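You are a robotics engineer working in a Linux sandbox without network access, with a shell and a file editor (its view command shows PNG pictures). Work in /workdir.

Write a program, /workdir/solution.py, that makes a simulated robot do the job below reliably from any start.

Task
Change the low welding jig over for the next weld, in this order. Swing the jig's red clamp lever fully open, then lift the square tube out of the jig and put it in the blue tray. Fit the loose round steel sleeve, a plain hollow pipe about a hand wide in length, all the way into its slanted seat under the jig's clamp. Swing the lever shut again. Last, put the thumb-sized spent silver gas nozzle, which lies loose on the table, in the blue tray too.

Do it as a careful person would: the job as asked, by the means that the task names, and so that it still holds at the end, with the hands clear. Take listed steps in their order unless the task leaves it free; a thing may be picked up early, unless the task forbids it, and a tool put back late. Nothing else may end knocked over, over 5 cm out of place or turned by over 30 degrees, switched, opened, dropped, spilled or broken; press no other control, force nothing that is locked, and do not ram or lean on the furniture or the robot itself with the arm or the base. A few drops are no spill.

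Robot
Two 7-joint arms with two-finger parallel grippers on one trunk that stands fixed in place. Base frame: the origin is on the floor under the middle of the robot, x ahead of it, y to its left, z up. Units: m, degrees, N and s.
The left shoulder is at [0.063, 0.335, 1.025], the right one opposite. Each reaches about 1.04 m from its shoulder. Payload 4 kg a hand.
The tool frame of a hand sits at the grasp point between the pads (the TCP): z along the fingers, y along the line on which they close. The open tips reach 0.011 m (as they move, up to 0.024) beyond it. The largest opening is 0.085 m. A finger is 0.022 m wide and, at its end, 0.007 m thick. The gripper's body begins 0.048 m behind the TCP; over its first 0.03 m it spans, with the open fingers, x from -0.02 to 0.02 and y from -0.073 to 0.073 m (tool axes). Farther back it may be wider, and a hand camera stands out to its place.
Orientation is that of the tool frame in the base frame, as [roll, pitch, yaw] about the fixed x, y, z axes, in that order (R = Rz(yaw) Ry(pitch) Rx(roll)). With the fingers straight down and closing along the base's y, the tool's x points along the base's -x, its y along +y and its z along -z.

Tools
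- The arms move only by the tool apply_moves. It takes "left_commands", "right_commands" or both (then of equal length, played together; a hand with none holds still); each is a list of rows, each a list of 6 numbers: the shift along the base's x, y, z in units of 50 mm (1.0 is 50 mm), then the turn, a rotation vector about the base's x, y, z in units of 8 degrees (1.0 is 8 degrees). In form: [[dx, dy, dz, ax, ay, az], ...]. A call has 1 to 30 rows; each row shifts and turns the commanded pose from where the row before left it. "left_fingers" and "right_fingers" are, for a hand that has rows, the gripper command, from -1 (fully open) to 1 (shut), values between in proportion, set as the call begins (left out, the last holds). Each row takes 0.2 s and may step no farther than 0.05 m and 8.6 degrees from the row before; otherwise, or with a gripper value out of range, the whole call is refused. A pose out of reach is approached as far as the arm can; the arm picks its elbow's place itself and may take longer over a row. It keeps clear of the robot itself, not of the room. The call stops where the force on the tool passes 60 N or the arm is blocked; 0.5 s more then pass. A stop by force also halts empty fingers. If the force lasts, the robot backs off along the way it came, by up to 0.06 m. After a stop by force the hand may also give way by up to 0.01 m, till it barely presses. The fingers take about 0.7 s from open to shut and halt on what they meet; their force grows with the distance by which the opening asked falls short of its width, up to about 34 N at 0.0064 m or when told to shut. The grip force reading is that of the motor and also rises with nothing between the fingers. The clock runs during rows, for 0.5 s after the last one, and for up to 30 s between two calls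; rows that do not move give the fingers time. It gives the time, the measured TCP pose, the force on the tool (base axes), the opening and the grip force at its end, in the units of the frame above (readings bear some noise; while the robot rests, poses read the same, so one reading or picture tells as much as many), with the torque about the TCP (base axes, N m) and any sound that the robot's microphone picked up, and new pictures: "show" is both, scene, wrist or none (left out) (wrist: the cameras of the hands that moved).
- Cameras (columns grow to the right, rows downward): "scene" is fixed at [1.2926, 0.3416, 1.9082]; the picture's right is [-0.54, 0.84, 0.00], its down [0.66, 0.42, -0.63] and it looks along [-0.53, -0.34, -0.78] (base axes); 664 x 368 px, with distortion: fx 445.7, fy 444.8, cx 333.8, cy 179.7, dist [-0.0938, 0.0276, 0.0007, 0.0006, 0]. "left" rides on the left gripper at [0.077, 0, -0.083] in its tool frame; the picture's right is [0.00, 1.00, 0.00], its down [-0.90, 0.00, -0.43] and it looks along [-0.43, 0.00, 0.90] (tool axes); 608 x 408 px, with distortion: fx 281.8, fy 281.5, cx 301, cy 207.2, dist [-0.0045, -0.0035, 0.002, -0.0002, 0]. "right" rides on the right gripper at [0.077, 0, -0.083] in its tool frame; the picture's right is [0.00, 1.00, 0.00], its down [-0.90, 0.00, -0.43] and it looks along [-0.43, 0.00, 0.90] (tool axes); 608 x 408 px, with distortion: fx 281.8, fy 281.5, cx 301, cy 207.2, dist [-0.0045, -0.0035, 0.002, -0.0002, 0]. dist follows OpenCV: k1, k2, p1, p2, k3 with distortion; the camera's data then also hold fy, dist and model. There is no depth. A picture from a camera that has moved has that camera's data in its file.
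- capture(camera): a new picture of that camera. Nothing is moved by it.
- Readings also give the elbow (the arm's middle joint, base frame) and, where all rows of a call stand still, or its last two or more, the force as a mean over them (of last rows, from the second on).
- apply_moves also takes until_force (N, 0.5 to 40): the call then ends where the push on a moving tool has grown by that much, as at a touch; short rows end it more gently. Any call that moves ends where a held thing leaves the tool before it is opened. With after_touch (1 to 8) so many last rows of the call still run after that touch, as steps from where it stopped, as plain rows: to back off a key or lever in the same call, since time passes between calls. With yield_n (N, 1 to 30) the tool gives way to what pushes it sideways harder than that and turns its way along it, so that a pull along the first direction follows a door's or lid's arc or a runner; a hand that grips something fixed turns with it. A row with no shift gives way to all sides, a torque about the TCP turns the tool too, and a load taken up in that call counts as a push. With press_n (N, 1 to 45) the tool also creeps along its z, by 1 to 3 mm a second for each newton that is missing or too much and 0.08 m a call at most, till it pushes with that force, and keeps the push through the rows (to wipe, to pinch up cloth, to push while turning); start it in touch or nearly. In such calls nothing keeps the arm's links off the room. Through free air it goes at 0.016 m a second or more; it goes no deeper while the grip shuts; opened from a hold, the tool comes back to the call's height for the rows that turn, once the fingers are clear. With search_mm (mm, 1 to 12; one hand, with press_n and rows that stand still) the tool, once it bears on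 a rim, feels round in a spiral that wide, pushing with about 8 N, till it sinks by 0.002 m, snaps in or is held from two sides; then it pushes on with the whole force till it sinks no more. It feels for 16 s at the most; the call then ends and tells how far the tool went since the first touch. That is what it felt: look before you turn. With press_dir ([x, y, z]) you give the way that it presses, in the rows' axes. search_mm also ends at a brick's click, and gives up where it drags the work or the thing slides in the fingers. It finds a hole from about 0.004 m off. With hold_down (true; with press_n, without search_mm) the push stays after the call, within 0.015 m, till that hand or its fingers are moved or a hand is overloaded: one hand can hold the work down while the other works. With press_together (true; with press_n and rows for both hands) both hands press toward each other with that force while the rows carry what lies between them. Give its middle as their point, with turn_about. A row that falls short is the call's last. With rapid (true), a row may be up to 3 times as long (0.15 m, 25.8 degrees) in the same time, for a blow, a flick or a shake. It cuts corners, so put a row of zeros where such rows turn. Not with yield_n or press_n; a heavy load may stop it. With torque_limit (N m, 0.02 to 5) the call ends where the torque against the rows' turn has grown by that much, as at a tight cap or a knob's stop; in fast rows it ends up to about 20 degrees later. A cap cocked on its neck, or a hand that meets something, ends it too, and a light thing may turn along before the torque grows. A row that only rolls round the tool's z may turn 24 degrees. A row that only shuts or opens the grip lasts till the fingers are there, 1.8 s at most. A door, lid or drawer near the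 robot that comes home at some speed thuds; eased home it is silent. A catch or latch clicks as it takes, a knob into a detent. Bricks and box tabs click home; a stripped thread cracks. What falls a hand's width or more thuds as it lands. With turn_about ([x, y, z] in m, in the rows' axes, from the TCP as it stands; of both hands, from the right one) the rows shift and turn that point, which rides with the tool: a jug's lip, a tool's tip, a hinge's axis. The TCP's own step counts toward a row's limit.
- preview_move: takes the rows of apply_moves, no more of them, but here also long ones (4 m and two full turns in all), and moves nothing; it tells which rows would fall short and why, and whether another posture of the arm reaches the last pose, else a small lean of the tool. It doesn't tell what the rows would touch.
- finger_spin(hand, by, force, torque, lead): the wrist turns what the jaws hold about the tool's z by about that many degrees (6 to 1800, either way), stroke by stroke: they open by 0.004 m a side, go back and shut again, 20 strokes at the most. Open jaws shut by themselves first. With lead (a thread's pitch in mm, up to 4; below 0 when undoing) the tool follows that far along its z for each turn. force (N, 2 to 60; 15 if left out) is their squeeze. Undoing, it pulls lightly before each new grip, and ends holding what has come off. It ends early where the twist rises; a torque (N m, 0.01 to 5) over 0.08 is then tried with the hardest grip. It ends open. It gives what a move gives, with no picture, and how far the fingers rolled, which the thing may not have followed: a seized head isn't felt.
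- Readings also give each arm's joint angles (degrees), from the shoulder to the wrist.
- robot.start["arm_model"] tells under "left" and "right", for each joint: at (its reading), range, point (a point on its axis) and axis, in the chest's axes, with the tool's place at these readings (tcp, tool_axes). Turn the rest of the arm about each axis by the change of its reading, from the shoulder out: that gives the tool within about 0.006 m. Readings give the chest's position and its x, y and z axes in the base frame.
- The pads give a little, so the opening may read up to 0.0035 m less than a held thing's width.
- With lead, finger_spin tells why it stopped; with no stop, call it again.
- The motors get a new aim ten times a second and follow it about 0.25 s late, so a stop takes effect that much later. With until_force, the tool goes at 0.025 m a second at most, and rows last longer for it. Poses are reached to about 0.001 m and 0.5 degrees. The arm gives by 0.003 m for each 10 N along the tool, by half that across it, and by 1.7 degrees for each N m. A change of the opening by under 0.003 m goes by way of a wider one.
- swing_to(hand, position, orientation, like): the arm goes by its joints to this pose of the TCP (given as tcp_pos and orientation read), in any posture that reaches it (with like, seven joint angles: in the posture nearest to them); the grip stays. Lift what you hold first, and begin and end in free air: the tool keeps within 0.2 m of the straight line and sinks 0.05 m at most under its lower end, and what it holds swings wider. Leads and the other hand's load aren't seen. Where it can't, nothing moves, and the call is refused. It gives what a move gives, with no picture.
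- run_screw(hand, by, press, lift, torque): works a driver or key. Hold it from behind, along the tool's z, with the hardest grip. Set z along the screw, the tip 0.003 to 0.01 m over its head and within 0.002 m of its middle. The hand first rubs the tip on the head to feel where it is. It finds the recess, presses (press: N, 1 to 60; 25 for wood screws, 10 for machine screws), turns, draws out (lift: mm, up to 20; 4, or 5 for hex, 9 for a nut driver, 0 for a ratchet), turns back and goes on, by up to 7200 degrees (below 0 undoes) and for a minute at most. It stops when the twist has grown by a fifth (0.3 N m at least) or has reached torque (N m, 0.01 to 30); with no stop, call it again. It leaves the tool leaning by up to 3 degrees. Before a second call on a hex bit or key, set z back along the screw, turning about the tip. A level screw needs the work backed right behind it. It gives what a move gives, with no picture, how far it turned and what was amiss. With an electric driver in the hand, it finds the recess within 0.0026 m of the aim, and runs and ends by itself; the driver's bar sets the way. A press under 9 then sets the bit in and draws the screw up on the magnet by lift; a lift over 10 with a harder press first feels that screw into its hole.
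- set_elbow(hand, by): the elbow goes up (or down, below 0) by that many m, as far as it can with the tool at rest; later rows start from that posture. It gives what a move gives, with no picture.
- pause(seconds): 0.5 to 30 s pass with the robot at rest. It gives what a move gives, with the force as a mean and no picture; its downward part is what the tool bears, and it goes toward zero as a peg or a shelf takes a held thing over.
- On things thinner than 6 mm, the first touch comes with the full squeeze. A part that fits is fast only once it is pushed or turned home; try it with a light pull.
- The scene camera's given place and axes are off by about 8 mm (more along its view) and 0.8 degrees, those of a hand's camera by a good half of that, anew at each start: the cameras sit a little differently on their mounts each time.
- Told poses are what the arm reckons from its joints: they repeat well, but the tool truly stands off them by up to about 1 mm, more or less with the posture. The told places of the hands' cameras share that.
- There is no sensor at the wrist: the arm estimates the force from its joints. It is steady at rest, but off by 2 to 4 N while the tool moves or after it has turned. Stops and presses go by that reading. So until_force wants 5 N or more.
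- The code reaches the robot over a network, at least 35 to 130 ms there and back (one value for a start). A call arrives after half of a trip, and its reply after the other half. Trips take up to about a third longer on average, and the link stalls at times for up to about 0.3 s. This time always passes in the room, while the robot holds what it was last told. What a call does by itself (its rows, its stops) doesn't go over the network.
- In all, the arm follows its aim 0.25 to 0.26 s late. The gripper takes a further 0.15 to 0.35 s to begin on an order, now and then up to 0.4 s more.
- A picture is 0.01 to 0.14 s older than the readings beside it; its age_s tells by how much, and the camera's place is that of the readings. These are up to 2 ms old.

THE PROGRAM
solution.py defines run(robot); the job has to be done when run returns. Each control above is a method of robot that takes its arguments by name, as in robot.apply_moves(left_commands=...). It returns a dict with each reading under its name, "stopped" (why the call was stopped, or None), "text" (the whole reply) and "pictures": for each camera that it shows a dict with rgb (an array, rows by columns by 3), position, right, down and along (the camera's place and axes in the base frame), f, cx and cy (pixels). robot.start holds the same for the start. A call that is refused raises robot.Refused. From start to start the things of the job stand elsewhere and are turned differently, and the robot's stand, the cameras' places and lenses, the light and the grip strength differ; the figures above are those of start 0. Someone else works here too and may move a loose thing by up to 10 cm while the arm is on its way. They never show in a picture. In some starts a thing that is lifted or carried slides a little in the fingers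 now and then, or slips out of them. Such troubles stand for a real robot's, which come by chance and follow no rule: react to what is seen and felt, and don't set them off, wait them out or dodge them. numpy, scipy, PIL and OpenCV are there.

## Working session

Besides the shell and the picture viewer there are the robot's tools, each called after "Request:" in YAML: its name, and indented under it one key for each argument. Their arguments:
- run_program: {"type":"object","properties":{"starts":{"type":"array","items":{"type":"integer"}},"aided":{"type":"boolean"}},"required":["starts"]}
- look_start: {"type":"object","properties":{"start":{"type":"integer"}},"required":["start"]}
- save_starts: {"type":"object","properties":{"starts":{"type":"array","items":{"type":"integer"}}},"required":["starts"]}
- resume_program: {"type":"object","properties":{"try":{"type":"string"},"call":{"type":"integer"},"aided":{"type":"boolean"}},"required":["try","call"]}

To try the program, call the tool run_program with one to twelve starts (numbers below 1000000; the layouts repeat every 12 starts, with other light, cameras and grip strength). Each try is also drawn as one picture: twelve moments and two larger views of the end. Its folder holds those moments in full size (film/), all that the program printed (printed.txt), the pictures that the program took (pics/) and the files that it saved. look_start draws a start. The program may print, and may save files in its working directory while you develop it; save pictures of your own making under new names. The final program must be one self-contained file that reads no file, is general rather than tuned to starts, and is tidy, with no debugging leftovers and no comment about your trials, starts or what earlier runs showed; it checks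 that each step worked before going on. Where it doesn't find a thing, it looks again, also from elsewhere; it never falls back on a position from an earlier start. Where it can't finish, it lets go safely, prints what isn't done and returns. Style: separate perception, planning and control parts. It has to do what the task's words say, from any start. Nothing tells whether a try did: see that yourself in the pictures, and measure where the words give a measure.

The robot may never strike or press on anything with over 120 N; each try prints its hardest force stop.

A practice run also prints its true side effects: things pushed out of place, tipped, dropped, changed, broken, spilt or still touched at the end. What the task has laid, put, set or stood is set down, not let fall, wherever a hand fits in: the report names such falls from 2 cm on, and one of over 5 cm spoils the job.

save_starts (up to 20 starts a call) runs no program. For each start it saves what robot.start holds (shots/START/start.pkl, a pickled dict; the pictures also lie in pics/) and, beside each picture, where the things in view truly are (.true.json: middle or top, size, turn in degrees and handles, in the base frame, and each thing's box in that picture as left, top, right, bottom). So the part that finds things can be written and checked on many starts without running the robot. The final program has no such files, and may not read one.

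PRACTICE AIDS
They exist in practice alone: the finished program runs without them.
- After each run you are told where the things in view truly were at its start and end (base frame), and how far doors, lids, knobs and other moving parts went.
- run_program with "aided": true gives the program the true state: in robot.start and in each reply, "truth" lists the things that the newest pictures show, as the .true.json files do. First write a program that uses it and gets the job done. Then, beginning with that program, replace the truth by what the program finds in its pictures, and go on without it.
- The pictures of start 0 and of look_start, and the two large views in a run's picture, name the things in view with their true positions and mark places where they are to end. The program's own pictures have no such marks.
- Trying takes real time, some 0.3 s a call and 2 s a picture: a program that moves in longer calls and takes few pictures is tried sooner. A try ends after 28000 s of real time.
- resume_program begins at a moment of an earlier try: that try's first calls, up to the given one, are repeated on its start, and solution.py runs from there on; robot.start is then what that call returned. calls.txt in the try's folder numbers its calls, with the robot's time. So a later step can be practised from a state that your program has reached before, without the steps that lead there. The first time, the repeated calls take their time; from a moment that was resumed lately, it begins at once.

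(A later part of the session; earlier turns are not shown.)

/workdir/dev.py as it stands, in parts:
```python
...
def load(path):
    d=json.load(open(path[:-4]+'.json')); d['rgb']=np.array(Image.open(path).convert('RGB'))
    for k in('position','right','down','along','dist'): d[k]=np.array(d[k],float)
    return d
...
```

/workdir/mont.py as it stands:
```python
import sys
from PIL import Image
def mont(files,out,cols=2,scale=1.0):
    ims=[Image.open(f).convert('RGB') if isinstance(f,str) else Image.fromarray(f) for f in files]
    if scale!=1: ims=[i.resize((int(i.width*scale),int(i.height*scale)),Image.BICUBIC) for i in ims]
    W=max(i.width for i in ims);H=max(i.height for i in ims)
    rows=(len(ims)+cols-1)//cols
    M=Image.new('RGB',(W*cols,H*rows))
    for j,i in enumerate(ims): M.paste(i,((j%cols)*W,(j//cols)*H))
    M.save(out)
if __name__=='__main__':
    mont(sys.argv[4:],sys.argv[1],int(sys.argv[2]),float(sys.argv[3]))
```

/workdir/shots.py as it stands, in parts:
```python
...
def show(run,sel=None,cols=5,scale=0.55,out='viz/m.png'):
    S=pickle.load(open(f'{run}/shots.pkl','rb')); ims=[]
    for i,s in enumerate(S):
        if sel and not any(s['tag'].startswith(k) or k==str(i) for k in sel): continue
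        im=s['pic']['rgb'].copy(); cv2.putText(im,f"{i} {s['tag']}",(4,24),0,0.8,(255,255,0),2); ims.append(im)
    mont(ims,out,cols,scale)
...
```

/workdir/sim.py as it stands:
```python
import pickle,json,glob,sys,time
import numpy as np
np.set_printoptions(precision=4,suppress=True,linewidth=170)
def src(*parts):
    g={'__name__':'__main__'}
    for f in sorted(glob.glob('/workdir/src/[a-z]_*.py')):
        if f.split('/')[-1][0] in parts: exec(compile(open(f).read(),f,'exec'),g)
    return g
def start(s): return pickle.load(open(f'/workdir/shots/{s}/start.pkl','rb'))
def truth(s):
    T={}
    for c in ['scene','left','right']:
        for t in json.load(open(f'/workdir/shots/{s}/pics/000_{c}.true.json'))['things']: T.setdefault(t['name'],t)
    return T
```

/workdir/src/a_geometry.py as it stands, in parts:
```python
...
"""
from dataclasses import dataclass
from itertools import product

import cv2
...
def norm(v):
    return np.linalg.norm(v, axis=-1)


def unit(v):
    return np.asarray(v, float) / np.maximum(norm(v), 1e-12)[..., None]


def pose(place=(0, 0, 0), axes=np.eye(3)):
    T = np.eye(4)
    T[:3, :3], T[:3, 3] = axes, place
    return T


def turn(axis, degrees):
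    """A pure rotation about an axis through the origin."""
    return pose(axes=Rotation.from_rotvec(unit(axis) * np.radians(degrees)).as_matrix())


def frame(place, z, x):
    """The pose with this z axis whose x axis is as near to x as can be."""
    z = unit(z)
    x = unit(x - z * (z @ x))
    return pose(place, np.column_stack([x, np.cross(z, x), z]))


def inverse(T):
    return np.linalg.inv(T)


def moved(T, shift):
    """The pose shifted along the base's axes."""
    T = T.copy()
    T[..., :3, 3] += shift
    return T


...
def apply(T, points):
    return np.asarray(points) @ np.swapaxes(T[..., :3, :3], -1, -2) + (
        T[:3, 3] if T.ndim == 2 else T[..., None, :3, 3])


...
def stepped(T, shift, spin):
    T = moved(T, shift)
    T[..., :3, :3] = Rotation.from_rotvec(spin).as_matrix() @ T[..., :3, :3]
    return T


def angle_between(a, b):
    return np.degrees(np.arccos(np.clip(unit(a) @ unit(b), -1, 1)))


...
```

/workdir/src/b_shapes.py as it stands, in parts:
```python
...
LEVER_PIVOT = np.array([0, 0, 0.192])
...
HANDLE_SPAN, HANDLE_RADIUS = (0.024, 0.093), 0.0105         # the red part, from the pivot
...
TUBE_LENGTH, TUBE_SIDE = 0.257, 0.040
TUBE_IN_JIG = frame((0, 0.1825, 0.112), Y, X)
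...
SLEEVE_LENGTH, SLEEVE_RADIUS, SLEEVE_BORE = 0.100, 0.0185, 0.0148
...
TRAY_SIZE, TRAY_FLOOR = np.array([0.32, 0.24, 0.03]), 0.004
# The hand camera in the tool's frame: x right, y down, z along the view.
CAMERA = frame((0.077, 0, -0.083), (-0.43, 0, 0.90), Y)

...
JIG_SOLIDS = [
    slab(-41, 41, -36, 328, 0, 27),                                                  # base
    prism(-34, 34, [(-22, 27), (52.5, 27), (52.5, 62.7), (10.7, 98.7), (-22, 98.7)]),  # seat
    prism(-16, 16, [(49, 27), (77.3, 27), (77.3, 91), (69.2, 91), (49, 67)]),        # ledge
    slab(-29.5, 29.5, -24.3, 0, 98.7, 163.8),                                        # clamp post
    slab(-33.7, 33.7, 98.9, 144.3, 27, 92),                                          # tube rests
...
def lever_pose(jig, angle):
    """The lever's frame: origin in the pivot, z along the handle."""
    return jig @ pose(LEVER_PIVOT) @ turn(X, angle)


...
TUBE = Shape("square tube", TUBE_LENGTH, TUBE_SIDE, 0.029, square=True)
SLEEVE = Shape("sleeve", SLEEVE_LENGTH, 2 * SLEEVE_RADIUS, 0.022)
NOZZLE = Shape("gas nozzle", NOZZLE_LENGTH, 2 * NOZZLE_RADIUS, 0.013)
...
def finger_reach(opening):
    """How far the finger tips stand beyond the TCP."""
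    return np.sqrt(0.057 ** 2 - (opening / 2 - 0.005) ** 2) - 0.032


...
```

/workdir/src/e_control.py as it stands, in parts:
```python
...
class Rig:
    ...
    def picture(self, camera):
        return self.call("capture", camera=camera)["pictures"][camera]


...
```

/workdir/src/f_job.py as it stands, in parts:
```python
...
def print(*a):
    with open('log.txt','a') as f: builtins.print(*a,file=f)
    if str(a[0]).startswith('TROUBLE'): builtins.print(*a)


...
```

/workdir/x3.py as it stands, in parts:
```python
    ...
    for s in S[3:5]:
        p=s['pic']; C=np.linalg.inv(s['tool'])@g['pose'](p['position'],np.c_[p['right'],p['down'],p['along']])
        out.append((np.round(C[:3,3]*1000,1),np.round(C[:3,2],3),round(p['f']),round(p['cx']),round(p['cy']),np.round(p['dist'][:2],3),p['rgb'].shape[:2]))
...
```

View /workdir/viz/m.png

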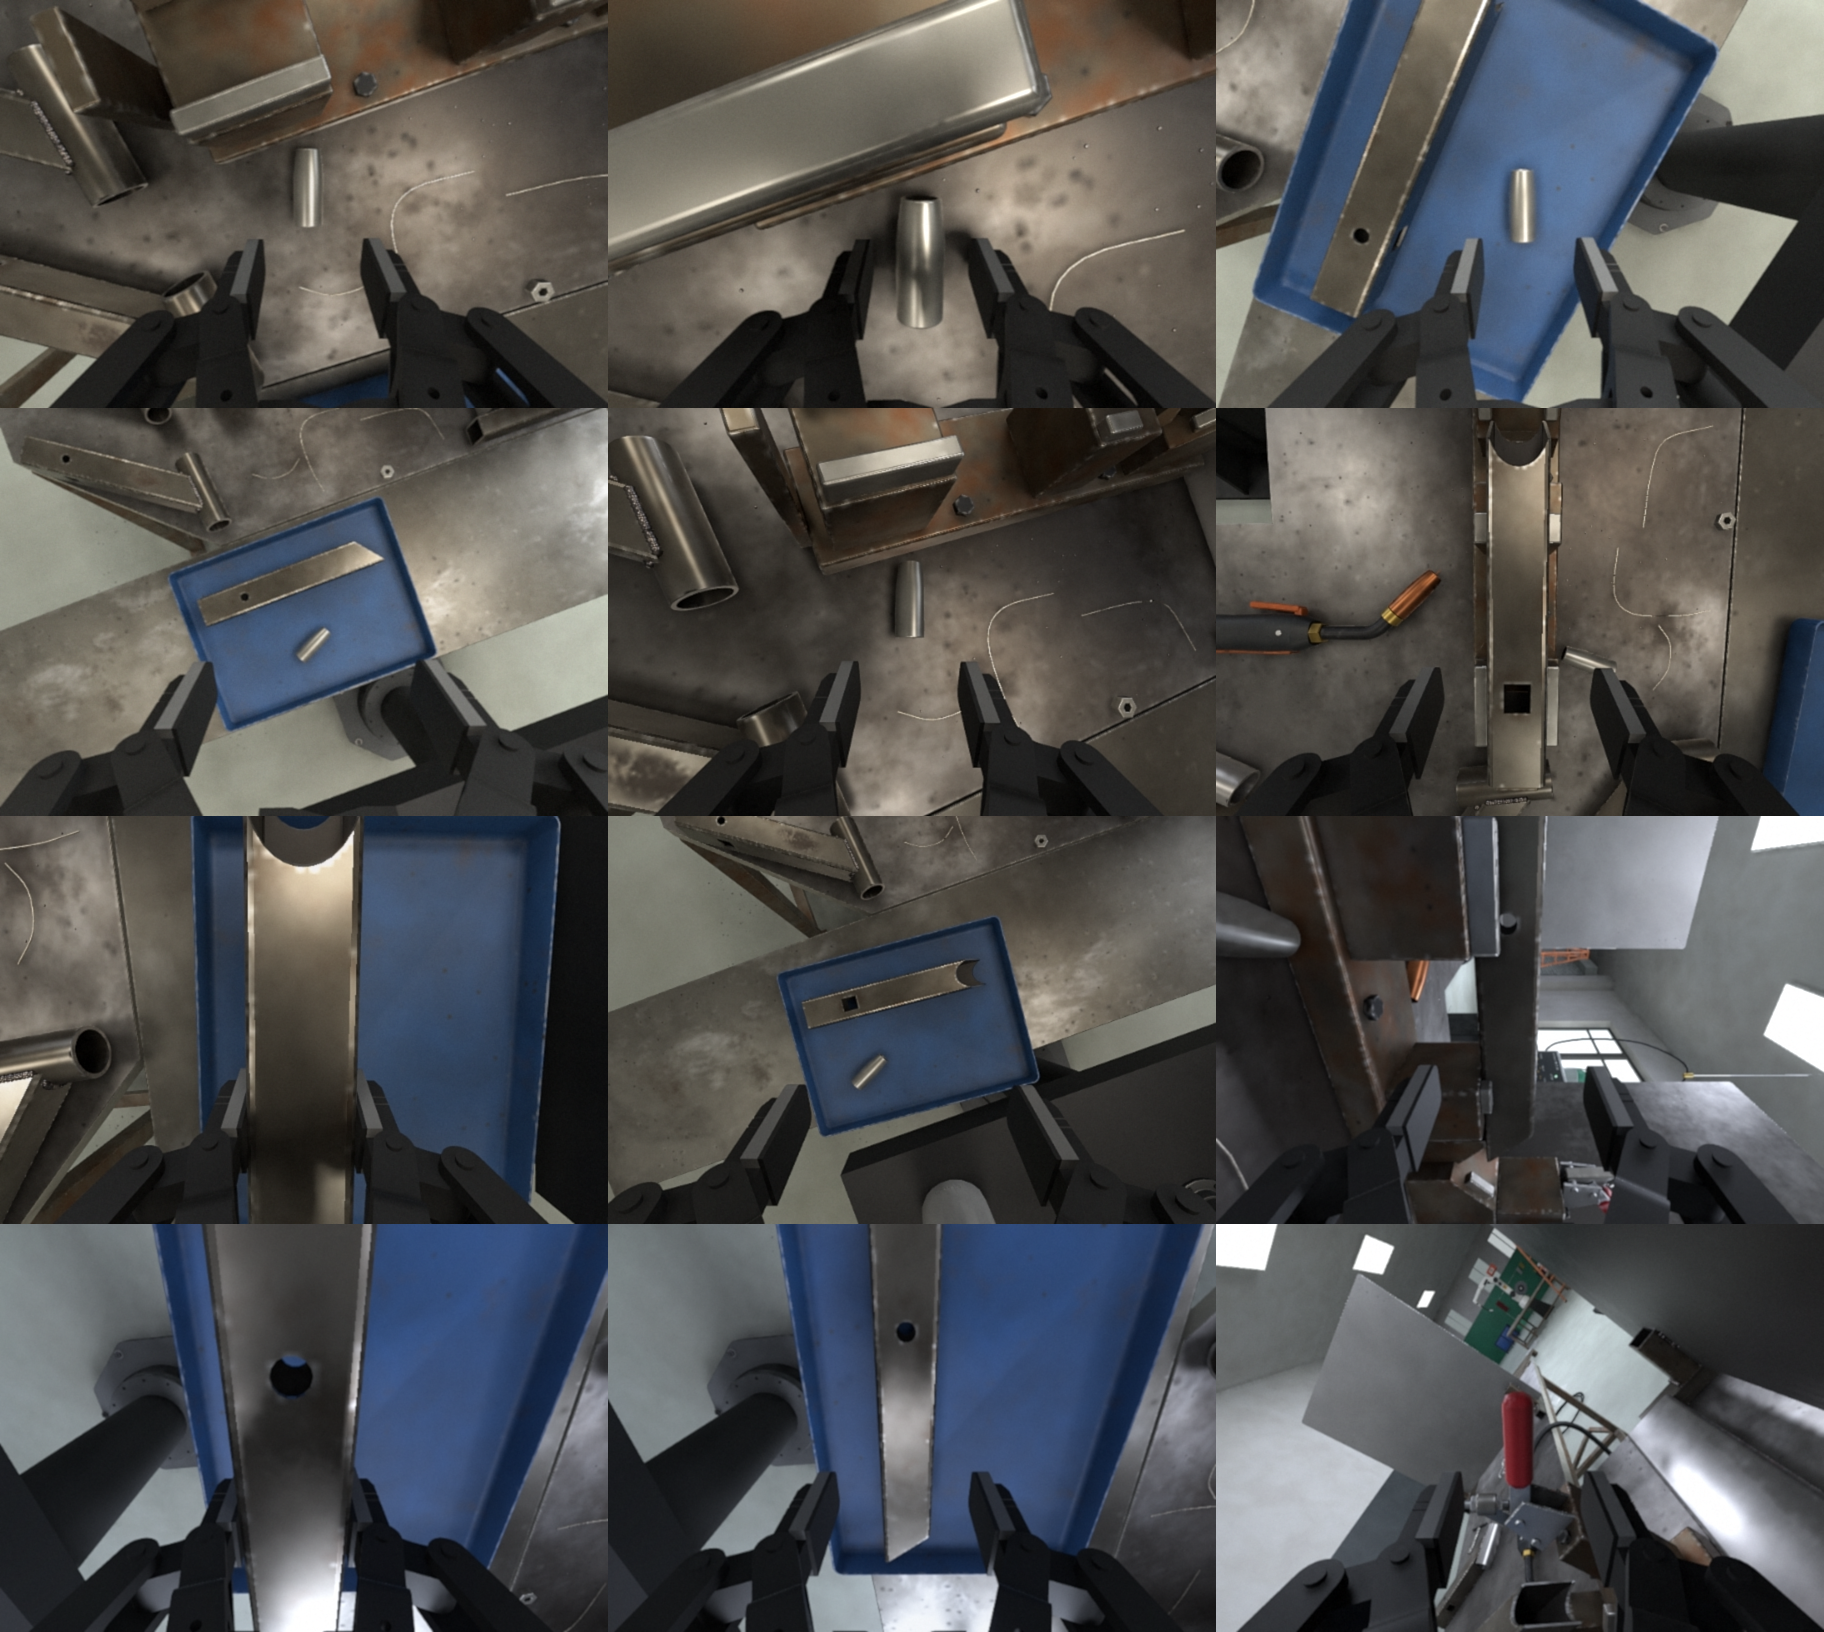

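```bash
cd /workdir; python3 - <<'E'
s=open('src/a_geometry.py').read()
s=s.replace("from dataclasses import dataclass\nfrom itertools import product\n","from copy import copy\nfrom dataclasses import dataclass\nfrom functools import cached_property\nfrom itertools import combinations, product\n")
open('src/a_geometry.py','w').write(s)
s=open('src/b_shapes.py').read()
s=s.replace("CAMERA = frame((0.077, 0, -0.083), (-0.43, 0, 0.90), Y)","CAMERA = frame((0.0774, 0, -0.0834), (-0.4305, 0, 0.9026), Y)")
open('src/b_shapes.py','w').write(s)
E
cat > src/c_perception.py <<'E'


# ======================================================================================
# Perception: outlines of known shapes are sought in the pictures and fitted to their edges.
# ======================================================================================

def ring(radius, z, count=32):
    angles = np.linspace(0, 2 * np.pi, count, endpoint=False)
    return np.column_stack([radius * np.cos(angles), radius * np.sin(angles), np.full(count, z)])


def rounded_rectangle(half_x, half_y, radius, z):
    points = ring(radius, z, 16) @ turn(Z, 11.25)[:3, :3].T
    return points + np.sign(points) * [half_x - radius, half_y - radius, 0]


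def along_loop(loop, spacing):
    """Evenly spaced points on a closed line, and the line's direction at each."""
    steps = np.roll(loop, -1, 0) - loop
    ends = np.cumsum(norm(steps))
    way = np.arange(spacing / 2, ends[-1], spacing)
    k = np.searchsorted(ends, way)
    directions = unit(steps[k])
    return loop[k] + steps[k] - (ends[k] - way)[:, None] * directions, directions


class Body:
    """The outline of a convex body that has these corners."""

    def __init__(self, corners, spacing):
        self.corners, self.spacing = np.concatenate(corners), spacing

    def outline(self, eye):
        """Points on the edges that an eye at this place sees, and the edges' directions."""
        seen = (self.corners - eye) @ frame(eye, -eye, np.array([0.53, 0.71, 0.13]))[:3, :3]
        flat = seen[:, :2] / np.maximum(seen[:, 2:], 0.005)
        loop = cv2.convexHull(np.float32(flat * 1000), returnPoints=False)[:, 0]
        return along_loop(self.corners[loop], self.spacing)


class Pipe(Body):
    """A body with a bore, whose rims show too."""

    def __init__(self, length, radius, bore, spacing):
        super().__init__([ring(radius, -length / 2), ring(radius, length / 2)], spacing)
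        self.half, self.radius, self.bore = length / 2, radius, bore

    def outline(self, eye):
        parts = [super().outline(eye)]
        if abs(eye[2]) > self.half + 0.15 * norm(eye):
            near = np.copysign(self.half, eye[2])
            points, directions = along_loop(ring(self.radius, near), self.spacing)
            inside = points[:, :2] @ eye[:2] > self.radius ** 2
            parts += [(points[inside], directions[inside]), along_loop(ring(self.bore, near), self.spacing)]
            points, directions = along_loop(ring(self.bore, -near), self.spacing)
            mouth = points + (eye - points) * 2 * near / (eye[2] + near)
            through = norm(mouth[:, :2]) < self.bore - 0.002
            parts.append((points[through], directions[through]))
        return [np.concatenate(part) for part in zip(*parts)]


class Assembly:
    """The edges of prisms that may hide each other."""

    def __init__(self, solids, spacing):
        self.faces = [ConvexHull(solid).equations for solid in solids]
        points, directions = [], []
        for solid in solids:
            one, other = np.split(solid, 2)
            for a, b in zip(np.r_[one, other, one], np.r_[np.roll(one, 1, 0), np.roll(other, 1, 0), other]):
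                count = int(norm(b - a) / spacing)
                points.append(a + (np.arange(count)[:, None] + 0.5) / max(count, 1) * (b - a))
                directions.append(np.tile(unit(b - a), (count, 1)))
        self.points, self.directions = np.concatenate(points), np.concatenate(directions)

    def outline(self, eye):
        seen = np.ones(len(self.points), bool)
        for faces in self.faces:
            out = self.points @ faces[:, :3].T + faces[:, 3] + 0.0002
            rate = (eye - self.points) @ faces[:, :3].T
            crossing = -out / np.where(np.abs(rate) < 1e-12, 1e-12, rate)
            seen &= np.where(rate < 0, crossing, 0).max(1).clip(0) >= np.where(rate >= 0, crossing, 1).min(1)
        return self.points[seen], self.directions[seen]


JIG_OUTLINE = Assembly(JIG_SOLIDS, 0.008)
TRAY_OUTLINE = Body([rounded_rectangle(*TRAY_SIZE[:2] / 2, 0.012, z) for z in (0, TRAY_SIZE[2])], 0.012)
OUTLINES = {
    TUBE: Body([rounded_rectangle(TUBE_SIDE / 2, TUBE_SIDE / 2, 0.003, z) for z in (-0.112, TUBE_LENGTH / 2)], 0.007),
    SLEEVE: Pipe(SLEEVE_LENGTH, SLEEVE_RADIUS, SLEEVE_BORE, 0.005),
    NOZZLE: Body([ring(r, z, 16) for r, z in ((0.0105, -0.028), (0.0105, 0.008), (0.008, 0.028))], 0.0035),
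}


def finger_hulls(opening):
    """Corners (tool frame) of convex bodies round the parts of the gripper that its camera sees."""
    y, tip = opening / 2, finger_reach(opening)
    pad = list(product((-0.012, 0.012), (y, y + 0.009), (tip, tip - 0.04)))
    links = list(product((-0.018, 0.018), (y + 0.001, y + 0.034), (tip - 0.036,)))
    links += list(product((-0.02, 0.02), (0.0, 0.085), (-0.052,)))
    return [np.array(part) * [1, side, 1] for part in (pad, links) for side in (-1, 1)]


DIRECTIONS = 12


class View:
    """A picture without its lens distortion. mounts holds what is known of each camera's misplacement."""

    def __init__(self, picture, camera, mounts, opening=None):
        self.camera, self.mounts = camera, mounts
        self.told = frame(picture["position"], picture["along"], np.array(picture["right"]))
        self.focal = np.array([picture["f"], picture.get("fy", picture["f"])])
        self.centre = np.array([picture["cx"], picture["cy"]])
        lens = np.array([[self.focal[0], 0, self.centre[0]], [0, self.focal[1], self.centre[1]], [0, 0, 1]])
        rgb = cv2.undistort(np.asarray(picture["rgb"], np.uint8), lens, np.array(picture.get("dist", [0] * 5), float))
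        self.rgb = np.float32(rgb) / 255
        self.image = np.sqrt(self.rgb + 0.01)
        self.usable = np.pad(np.ones(np.subtract(rgb.shape[:2], 12), bool), 6)
        if opening is not None:
            for hull in finger_hulls(opening):
                self.usable &= ~self._covered(apply(inverse(CAMERA), hull), 12)

    @property
    def at(self):
        return self.told @ self.mounts.get(self.camera, np.eye(4))

    def pixels(self, points):
        """Where points given in the camera's frame show."""
        return points[..., :2] / np.maximum(points[..., 2:], 0.003) * self.focal + self.centre

    def project(self, points):
        return self.pixels(apply(inverse(self.at), points))

    def rays(self, pixels):
        return unit(np.column_stack([(pixels - self.centre) / self.focal, np.ones(len(pixels))])) @ self.at[:3, :3].T

    def index(self, pixels):
        """Rows and columns of the pixels; those outside the picture fall on its unusable border."""
        height, width = self.usable.shape
        return np.clip(pixels[..., 1] + 0.5, 0, height - 1).astype(int), np.clip(pixels[..., 0] + 0.5, 0, width - 1).astype(int)

    def shows(self, points):
        return self.usable[self.index(self.project(points))]

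    def _covered(self, points, margin):
        hull = cv2.convexHull(np.clip(self.pixels(points), -5000, 5000).astype(np.int32))
        mask = cv2.fillConvexPoly(np.zeros(self.usable.shape, np.uint8), hull, 1)
        return cv2.dilate(mask, np.ones((2 * margin + 1,) * 2, np.uint8)) > 0

    def without(self, corners):
        """This view, less what a convex body with these corners covers."""
        view = copy(self)
        view.usable = self.usable & ~self._covered(apply(inverse(self.at), corners), 3)
        return view

    def tinted(self, colour):
        """This view with no edges but those round a colour."""
        view = copy(self)
        view.__dict__.pop("edges", None)
        view.image = np.dstack([0.3 * colour(self.rgb)] * 3).astype(np.float32)
        return view

    @cached_property
    def edges(self):
        """For each direction, how clearly an edge runs that way near each pixel (0 to 1)."""
        smooth = cv2.GaussianBlur(self.image, (0, 0), 0.7)
        gx, gy = (cv2.Sobel(smooth, -1, *order, scale=1 / 8) for order in ((1, 0), (0, 1)))
        xx, xy, yy = (cv2.GaussianBlur((a * b).mean(2), (0, 0), 1.0) for a, b in ((gx, gx), (gx, gy), (gy, gy)))
        around = cv2.GaussianBlur(xx + yy, (0, 0), 3.0)
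        maps = []
        for angle in np.arange(DIRECTIONS) * np.pi / DIRECTIONS:
            along = xx * np.cos(angle) ** 2 + 2 * xy * np.cos(angle) * np.sin(angle) + yy * np.sin(angle) ** 2
            clear = np.maximum(xx + yy - 5 * along, 0)
            maps.append(np.minimum(clear / (0.6 * (xx + yy) + 0.6 * around + EDGE_FLOOR ** 2), 1).astype(np.float32))
        return np.array(maps)

    def trace(self, model, seen_at):
        """The model's outline at a pose in the camera's frame: points, pixels, directions in the picture."""
        points, directions = model.outline(inverse(seen_at)[:3, 3])
        pixels = self.pixels(apply(seen_at, points))
        return points, pixels, unit(self.pixels(apply(seen_at, points + 0.001 * directions)) - pixels)

    def match(self, model, seen_at, reach):
        """Points of the outline, the edges found within reach (pixels) of them, and the outline's normals."""
        points, pixels, tangents = self.trace(model, seen_at)
        usable = self.usable[self.index(pixels)]
        points, pixels, tangents = points[usable], pixels[usable], tangents[usable]
        normals = tangents @ [[0, 1], [-1, 0]]
        if not len(points):
            return points, pixels, normals
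        across, along = np.arange(-reach - 3, reach + 3.1, 0.5), np.arange(-3, 3.1)
        grid = pixels[:, None, None] + across[:, None, None] * normals[:, None, None] + along[:, None] * tangents[:, None, None]
        values = cv2.remap(self.image, np.float32(grid).reshape(len(points), -1, 2), None, cv2.INTER_LINEAR,
                           borderMode=cv2.BORDER_REPLICATE).reshape(*grid.shape[:3], 3).mean(2)
        slope = (ndimage.gaussian_filter1d(values, 1.0, axis=1, order=1) ** 2).sum(2)
        slope = np.sqrt(ndimage.gaussian_filter1d(slope, 2.0, axis=1))
        peak = (slope * np.exp(-0.5 * (across / reach) ** 2))[:, 6:-6].argmax(1) + 6
        before, top, after = (slope[np.arange(len(points)), peak + k] for k in (-1, 0, 1))
        offset = across[peak] + 0.5 * np.clip(0.5 * (before - after) / (before - 2 * top + after - 1e-9), -0.5, 0.5)
        found = (top >= before) & (top >= after) & (top > 0.008)
        return points[found], (pixels + offset[:, None] * normals)[found], normals[found]


EDGE_FLOOR = 0.007


def support(views, model, at, shifts=np.zeros((1, 3))):
    """How well the pictures bear out the model at this pose, for each shift of it (0 to 1)."""
    total, seen, whole = np.zeros(len(shifts)), np.zeros(len(shifts)), 1
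    for view in views:
        seen_at = inverse(view.at) @ at
        points, _, tangents = view.trace(model, seen_at)
        way = np.round(np.arctan2(tangents[:, 1], tangents[:, 0]) * DIRECTIONS / np.pi).astype(int) % DIRECTIONS
        rows, columns = view.index(view.pixels(apply(seen_at, points) + (shifts @ view.at[:3, :3])[:, None]))
        usable = view.usable[rows, columns]
        total += (view.edges[way, rows, columns] * usable).sum(1)
        seen += usable.sum(1)
        whole = max(whole, len(points))
    return total / np.maximum(seen + 0.2 * whole, 0.8 * whole)


def square_grid(half, step):
    line = np.arange(-round(half / step), round(half / step) + 1) * step
    return np.array(list(product(line, line, [0.0])))


def search(views, model, anchors, shifts, count, apart=0.015):
    """The best-supported poses among the anchors, each moved by each shift; no two at one place."""
    found = []
    for anchor in anchors:
        scores = support(views, model, anchor, shifts)
        found.append((scores.max(), moved(anchor, shifts[scores.argmax()])))
    best = []
    for _, at in sorted(found, key=lambda item: -item[0]):
        if len(best) < count and all(norm(at[:3, 3] - other[:3, 3]) > apart for other in best):
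            best.append(at)
    return best


def fit(views, model, seen_at, spread, reaches):
    """The parameters that lay the model's outline on the pictures' edges.

    seen_at(parameters, view) is the model's pose in the camera's frame. The parameters begin at
    zero, and spread tells how far from it each is expected to be.
    """
    x = np.zeros(len(spread))
    for reach in reaches:
        matches = [view.match(model, seen_at(x * spread, view), reach) for view in views]

        def misfit(x, matches=matches, soft=0.3 * reach):
            off = np.concatenate([((view.pixels(apply(seen_at(x * spread, view), points)) - edges) * normals).sum(1)
                                  for view, (points, edges, normals) in zip(views, matches)])
            return np.r_[0.7 * x, np.sign(off) * soft * np.sqrt(np.log1p((off / soft) ** 2))]

        x = least_squares(misfit, x, max_nfev=8).x
    return x * spread


def refine(views, model, at, spread, reaches=(4, 3, 2, 2)):
    """The pose fitted to the pictures; spread is that of its shift and its turn, in the base's axes."""
    change = fit(views, model, lambda p, view: inverse(view.at) @ stepped(at, p[:3], p[3:]), np.array(spread), reaches)
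    return stepped(at, change[:3], change[3:])


def ramp(value, low, high):
    return np.clip((value - low) / (high - low), 0, 1)


def redness(rgb):
    r, g, b = np.moveaxis(rgb, -1, 0)
    return ramp((r - g) / (r + 0.06), 0.35, 0.5) * ramp((g - b) / (r + 0.06), 0.22, 0.12)


def blueness(rgb):
    r, _, b = np.moveaxis(rgb, -1, 0)
    return ramp((b - r) / (b + 0.06), 0.2, 0.42)


def patches(view, colour, least):
    """The pixels (column, row) of each patch of a colour, the largest first."""
    labels, count = ndimage.label((colour(view.rgb) > 0.5) & view.usable)
    sizes = np.bincount(labels.ravel(), minlength=count + 1)[1:]
    return [np.argwhere(labels == k + 1)[:, ::-1].astype(float) for k in np.argsort(-sizes)[:10] if sizes[k] >= least]


def on_plane(view, pixels, point, normal):
    rays, eye = view.rays(pixels), view.at[:3, 3]
    return eye + rays * ((point - eye) @ normal / (rays @ normal))[:, None]


# ---- the jig

def handle_places(views):
    """Places at which two views show a red patch of the size of the lever's handle."""
    sightings = [(view, view.rays(patch.mean(0)[None])[0], len(patch) / view.focal.prod())
                 for view in views for patch in patches(view, redness, 12)]
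    area = 2 * HANDLE_RADIUS * (HANDLE_SPAN[1] - HANDLE_SPAN[0])
    places = []
    for pair in combinations(sightings, 2):
        eyes, rays = np.array([s[0].at[:3, 3] for s in pair]), np.array([s[1] for s in pair])
        if not 8 < angle_between(*rays) < 165:
            continue
        ranges = np.linalg.lstsq(np.column_stack([rays[0], -rays[1]]), eyes[1] - eyes[0], rcond=None)[0]
        ends = eyes + ranges[:, None] * rays
        sizes = np.array([s[2] for s in pair]) * ranges ** 2 / area
        if ranges.min() > 0.1 and norm(ends[0] - ends[1]) < 0.04 and 0.2 < sizes.min() and sizes.max() < 2.5:
            place = np.average(ends, 0, weights=1 / ranges ** 2)
            if norm(place[:2]) < 1.3 and all(norm(place - other) > 0.015 for other in places):
                places.append(place)
    return places


JIG_SPREAD = (0.01, 0.01, 0.01, 0, 0, 0.03)


def tube_corners(jig):
    return apply(jig @ TUBE_IN_JIG, OUTLINES[TUBE].corners)


def find_jig(views):
    """The pose of the jig, whose lever is shut, as far as distant pictures tell it; or None."""
    near = [view for view in views if view.camera != "scene"]
    shifts = np.concatenate([square_grid(0.02, 0.005) + z * Z for z in np.arange(-0.025, 0.026, 0.005)])
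    best, best_score = None, 0.2
    for place in handle_places(views):
        seeing = [view for view in near if any(
            norm(patch.mean(0) - view.project(place)) < 20 for patch in patches(view, redness, 12))]
        foot = place - LEVER_PIVOT - np.mean(HANDLE_SPAN) * Z
        anchors = [pose(foot) @ turn(Z, yaw) for yaw in np.arange(-45, 46, 3)]
        for jig in search(seeing, JIG_OUTLINE, anchors, shifts, 1):
            score = support(seeing, JIG_OUTLINE, jig)[0]
            if score > best_score:
                best, best_score = jig, score
    return best


def survey_jig(views, jig):
    """The jig's pose and the misplacements of the hand cameras, fitted together to near pictures."""
    cameras = sorted({view.camera for view in views})
    shifts = np.concatenate([square_grid(0.012, 0.002) + z * Z for z in np.arange(-0.02, 0.021, 0.002)])
    views = [view.without(tube_corners(jig)) for view in views]
    jig = search(views, JIG_OUTLINE, [jig @ turn(Z, yaw) for yaw in np.arange(-3, 4)], shifts, 1)[0]

    def unpack(p):
        mounts = {camera: stepped(np.eye(4), *p[6 + 6 * k:12 + 6 * k].reshape(2, 3)) for k, camera in enumerate(cameras)}
        return stepped(jig, p[:3], p[3:6]), mounts

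    def seen_at(p, view):
        at, mounts = unpack(p)
        return inverse(view.told @ mounts[view.camera]) @ at

    spread = np.r_[JIG_SPREAD, ([0.003] * 3 + [0.008] * 3) * len(cameras)]
    return unpack(fit(views, JIG_OUTLINE, seen_at, spread, (8, 8, 6, 5, 4, 3, 2, 2, 1.5, 1.5)))


def lever_angle(view, jig):
    """How far the lever stands open, in degrees; None if the picture doesn't show its handle."""
    for patch in patches(view, redness, 40):
        points = apply(inverse(lever_pose(jig, 0)), on_plane(view, patch, jig[:3, 3], jig[:3, 0]))
        middle = points.mean(0)
        if abs(norm(middle) - np.mean(HANDLE_SPAN)) < 0.015 and middle[2] > 0:
            return np.degrees(np.arctan2(-middle[1], middle[2]))
    return None


# ---- the tray

def find_tray(views, table):
    """The pose of the blue tray on a table of this height, or None."""
    places = [on_plane(view, patch, (table + 0.015) * Z, Z).mean(0) for view in views
              for patch in patches(view, blueness, 800)[:2]]
    views = [view.tinted(blueness) for view in views]
    anchors = [pose(np.r_[place[:2], table]) @ turn(Z, yaw) for place in places if norm(place[:2]) < 1.2
               for yaw in range(0, 180, 3)]
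    for tray in search(views, TRAY_OUTLINE, anchors, square_grid(0.08, 0.004), 3):
        tray = refine(views, TRAY_OUTLINE, tray, (0.01, 0.01, 0, 0, 0, 0.05), (8, 5, 3))
        if support(views, TRAY_OUTLINE, tray)[0] > 0.35:
            return tray
    return None
E
cat > pdev.py <<'E'
import pickle,glob,cv2
from sim import *
from mont import mont
g=src('a','b','c'); globals().update({k:v for k,v in g.items() if not k.startswith('__')})
RUNS=sorted(glob.glob('runs/00[56]*'))
def shots(run): return pickle.load(open(run+'/shots.pkl','rb'))
def view(s,mounts): return View(s['pic'],s['camera'],mounts,s['width'] if s['camera']!='scene' else None)
def tagged(S,tag,mounts,cam=None): return [view(s,mounts) for s in S if s['tag']==tag and cam in(None,s['camera'])]
def tr(s,name):
    for t in s['truth']:
        if t['name']==name: return t
def true_jig(S): return pose(np.array(next(tr(s,'jig clamp lever') for s in S if tr(s,'jig clamp lever'))['pivot'])-LEVER_PIVOT)
def yaw(T): return np.degrees(np.arctan2(T[1,0],T[0,0]))
def draw(v,items,s=2,crop=None):
    im=cv2.resize((255*v.rgb**0.7*np.where(v.usable,1,0.5)[...,None]+np.where(v.usable,0,40)[...,None]*np.array([1,0,1])).astype('uint8'),None,fx=s,fy=s,interpolation=cv2.INTER_CUBIC)
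    for k,(model,at) in enumerate(items):
        _,u,t=v.trace(model,inverse(v.at)@at)
        for a,b in zip(u,t):
            if np.abs(a).max()<2000: cv2.line(im,tuple((((a-1.2*b)+.5)*s*16-8).astype(int)),tuple((((a+1.2*b)+.5)*s*16-8).astype(int)),(0,255,0) if k==0 else (255,60,60),1,cv2.LINE_AA,4)
    if crop:
        c=(v.project(items[0][1][:3,3])*s).astype(int); im=np.pad(im,((crop,crop),(crop,crop),(0,0))); c=np.clip(c,0,[im.shape[1]-2*crop,im.shape[0]-2*crop]); im=im[c[1]:c[1]+2*crop,c[0]:c[0]+2*crop]
    return im
E
cat > t1.py <<'E'
from pdev import *
CAL={}
for run in RUNS:
    S=shots(run); m={}; J=true_jig(S); t=time.time()
    V=tagged(S,'lookout',m)
    j=find_jig(V); t1=time.time()
    if j is None: print(run,'NOT FOUND',handle_places(V)); continue
    sc=support(V[:1],JIG_OUTLINE,j)[0]
    W=tagged(S,'jig',m); j2,mm=survey_jig(W,j); m.update(mm); t2=time.time()
    CAL[run]=(j2,mm)
    T=find_tray(V[:2],j2[2,3]); tt=next(tr(s,'tube tray') for s in S if tr(s,'tube tray'))
    print(run[5:],len(handle_places(V)),np.round((j-J)[:3,3]*1000),round(yaw(j)),round(sc,2),'|',np.round((j2-J)[:3,3]*1000,1),round(yaw(j2),2),[round(float(support([w],JIG_OUTLINE,j2)[0]),2) for w in W],np.round(mm['left'][:3,3]*1000,1),'tray',None if T is None else (np.round((T[:2,3]-tt['centre'][:2])*1000,1),round((yaw(T)-tt['yaw']+90)%180-90,1)),np.round([t1-t,t2-t1,time.time()-t2],1))
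pickle.dump(CAL,open('cal.pkl','wb'))
E
python3 t1.py 2>&1 | sed 's/np.float64//g'
```

```text
005_start1 1 [  3.  -7. -16.] 0 0.25 | [ 0.4 -1.6 -0.6] 0.17 [0.27, 0.33, 0.26, 0.23, 0.25, 0.34] [-0.5 -1.7 -3. ] tray (array([-4.8,  0.1]), (0.2)) [4.3 8.7 3.4]
005_start2 2 [-3.  7. -2.] 0 0.22 | [ 0.4 -0.9  0.6] 0.36 [0.25, 0.31, 0.26, 0.23, 0.23, 0.34] [ 4.3  0.1 -5.7] tray (array([-2.6, -1.8]), (0.1)) [7.7 7.8 3. ]
005_start3 1 [ 1. -2.  1.] 0 0.25 | [-0.8 -1.8 -0.3] -0.08 [0.27, 0.31, 0.27, 0.24, 0.22, 0.32] [ 3.4 -3.5  3.8] tray (array([-0.7, -0.8]), (-0.3)) [2.1 6.6 3.3]
005_start5 2 [3. 6. 7.] 0 0.22 | [ 0.2 -0.7  1.2] -0.03 [0.26, 0.29, 0.26, 0.23, 0.24, 0.34] [ 4.1 -0.5  5.9] tray (array([1.1, 0.7]), (-0.2)) [5.6 9.5 2.7]
005_start6 3 [-7.  1.  3.] 0 0.22 | [-1.7 -1.6 -0.9] 0.14 [0.25, 0.29, 0.27, 0.23, 0.25, 0.35] [-1.6 -1.7 -3.3] tray (array([-3.9, -3.8]), (0.2)) [5.8 7.  2.7]
005_start7 2 [ 3. -5.  8.] 0 0.2 | [-0.4 -0.5  0.6] -0.12 [0.26, 0.32, 0.27, 0.24, 0.21, 0.33] [-0.7 -0.9 -2.4] tray (array([-0.5, -1.6]), (-1.0)) [4.4 7.4 2.7]
006_start10 1 [-2.  3.  3.] 0 0.25 | [ 0.6 -0.3 -0.9] 0.31 [0.25, 0.31, 0.28, 0.23, 0.22, 0.31] [-5.3  2.  -6.1] tray (array([-2.2,  2. ]), (0.1)) [2.2 7.  3.4]
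006_start11 1 [ 1. -0. -9.] 0 0.21 | [-0.2 -1.2  0.7] 0.18 [0.25, 0.29, 0.26, 0.22, 0.25, 0.3] [ 2.8 -1.5  4.5] tray (array([-3.7,  1.6]), (-0.0)) [1.9 6.3 2.5]
006_start12 2 [ 6. -1. 13.] 0 0.23 | [1.1 0.6 0.8] 0.02 [0.27, 0.31, 0.26, 0.21, 0.25, 0.32] [4.8 0.9 2.3] tray (array([3.3, 3.7]), (-0.0)) [3.4 6.5 2.6]
006_start13 1 [  8.  -1. -15.] 0 0.25 | [-0.5  0.1  1.7] 0.1 [0.26, 0.32, 0.27, 0.23, 0.23, 0.32] [-1.5 -4.5 -4.6] tray (array([-5. , -0.2]), (0.2)) [1.5 6.9 2.9]
006_start14 2 [2. 8. 2.] 0 0.25 | [ 0.5 -1.   0.3] 0.02 [0.27, 0.3, 0.27, 0.23, 0.24, 0.32] [0.4 1.2 8.8] tray (array([-0.5,  1.6]), (-0.6)) [2.7 6.4 2.6]
006_start15 1 [ 1.  3. -2.] 0 0.23 | [ 0.8 -1.2 -1.1] 0.58 [0.27, 0.3, 0.26, 0.22, 0.24, 0.33] [ 5.4 -1.3 -7. ] tray (array([-2.7, -2.3]), (-1.5)) [2.3 7.6 2.7]
006_start16 2 [-6. -1.  4.] 0 0.23 | [-0.1  1.3  1.5] -0.09 [0.26, 0.3, 0.26, 0.24, 0.23, 0.34] [-2.3 -2.4 -1.2] tray (array([-0.4, -0.9]), (-0.4)) [5.2 7.4 3.5]
006_start6 3 [-7. -3.  3.] 0 0.22 | [-2.4 -1.4 -0.9] -0.07 [0.24, 0.28, 0.27, 0.22, 0.24, 0.35] [-2.4 -1.  -4. ] tray (array([-2.3, -1.7]), (-0.7)) [4.7 6.1 2.6]
runs/006_start8 NOT FOUND [array([ 0.7361, -0.0784,  0.9506]), array([ 0.7327, -0.0655,  0.9635])]
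006_start9 1 [-4. -3.  6.] 0 0.21 | [-0.5 -1.2  0.9] -0.01 [0.25, 0.29, 0.24, 0.22, 0.24, 0.34] [-1.1 -6.5  3.4] tray (array([-1.5, -2.3]), (-0.7)) [1.9 7.1 2.7]
```

```bash
cd /workdir; cat > t2.py <<'E'
from pdev import *
CAL=pickle.load(open('cal.pkl','rb'))
run='runs/006_start6'; S=shots(run); j,m=CAL[run]
W=[w.without(tube_corners(j)) for w in tagged(S,'jig',m)]
ims=[draw(w,[(JIG_OUTLINE,j)],2)[60:760,150:1066] for w in W[:4]]
mont(ims,'viz/m.png',2)
E
python3 t2.py
```

```text
(no output)
```

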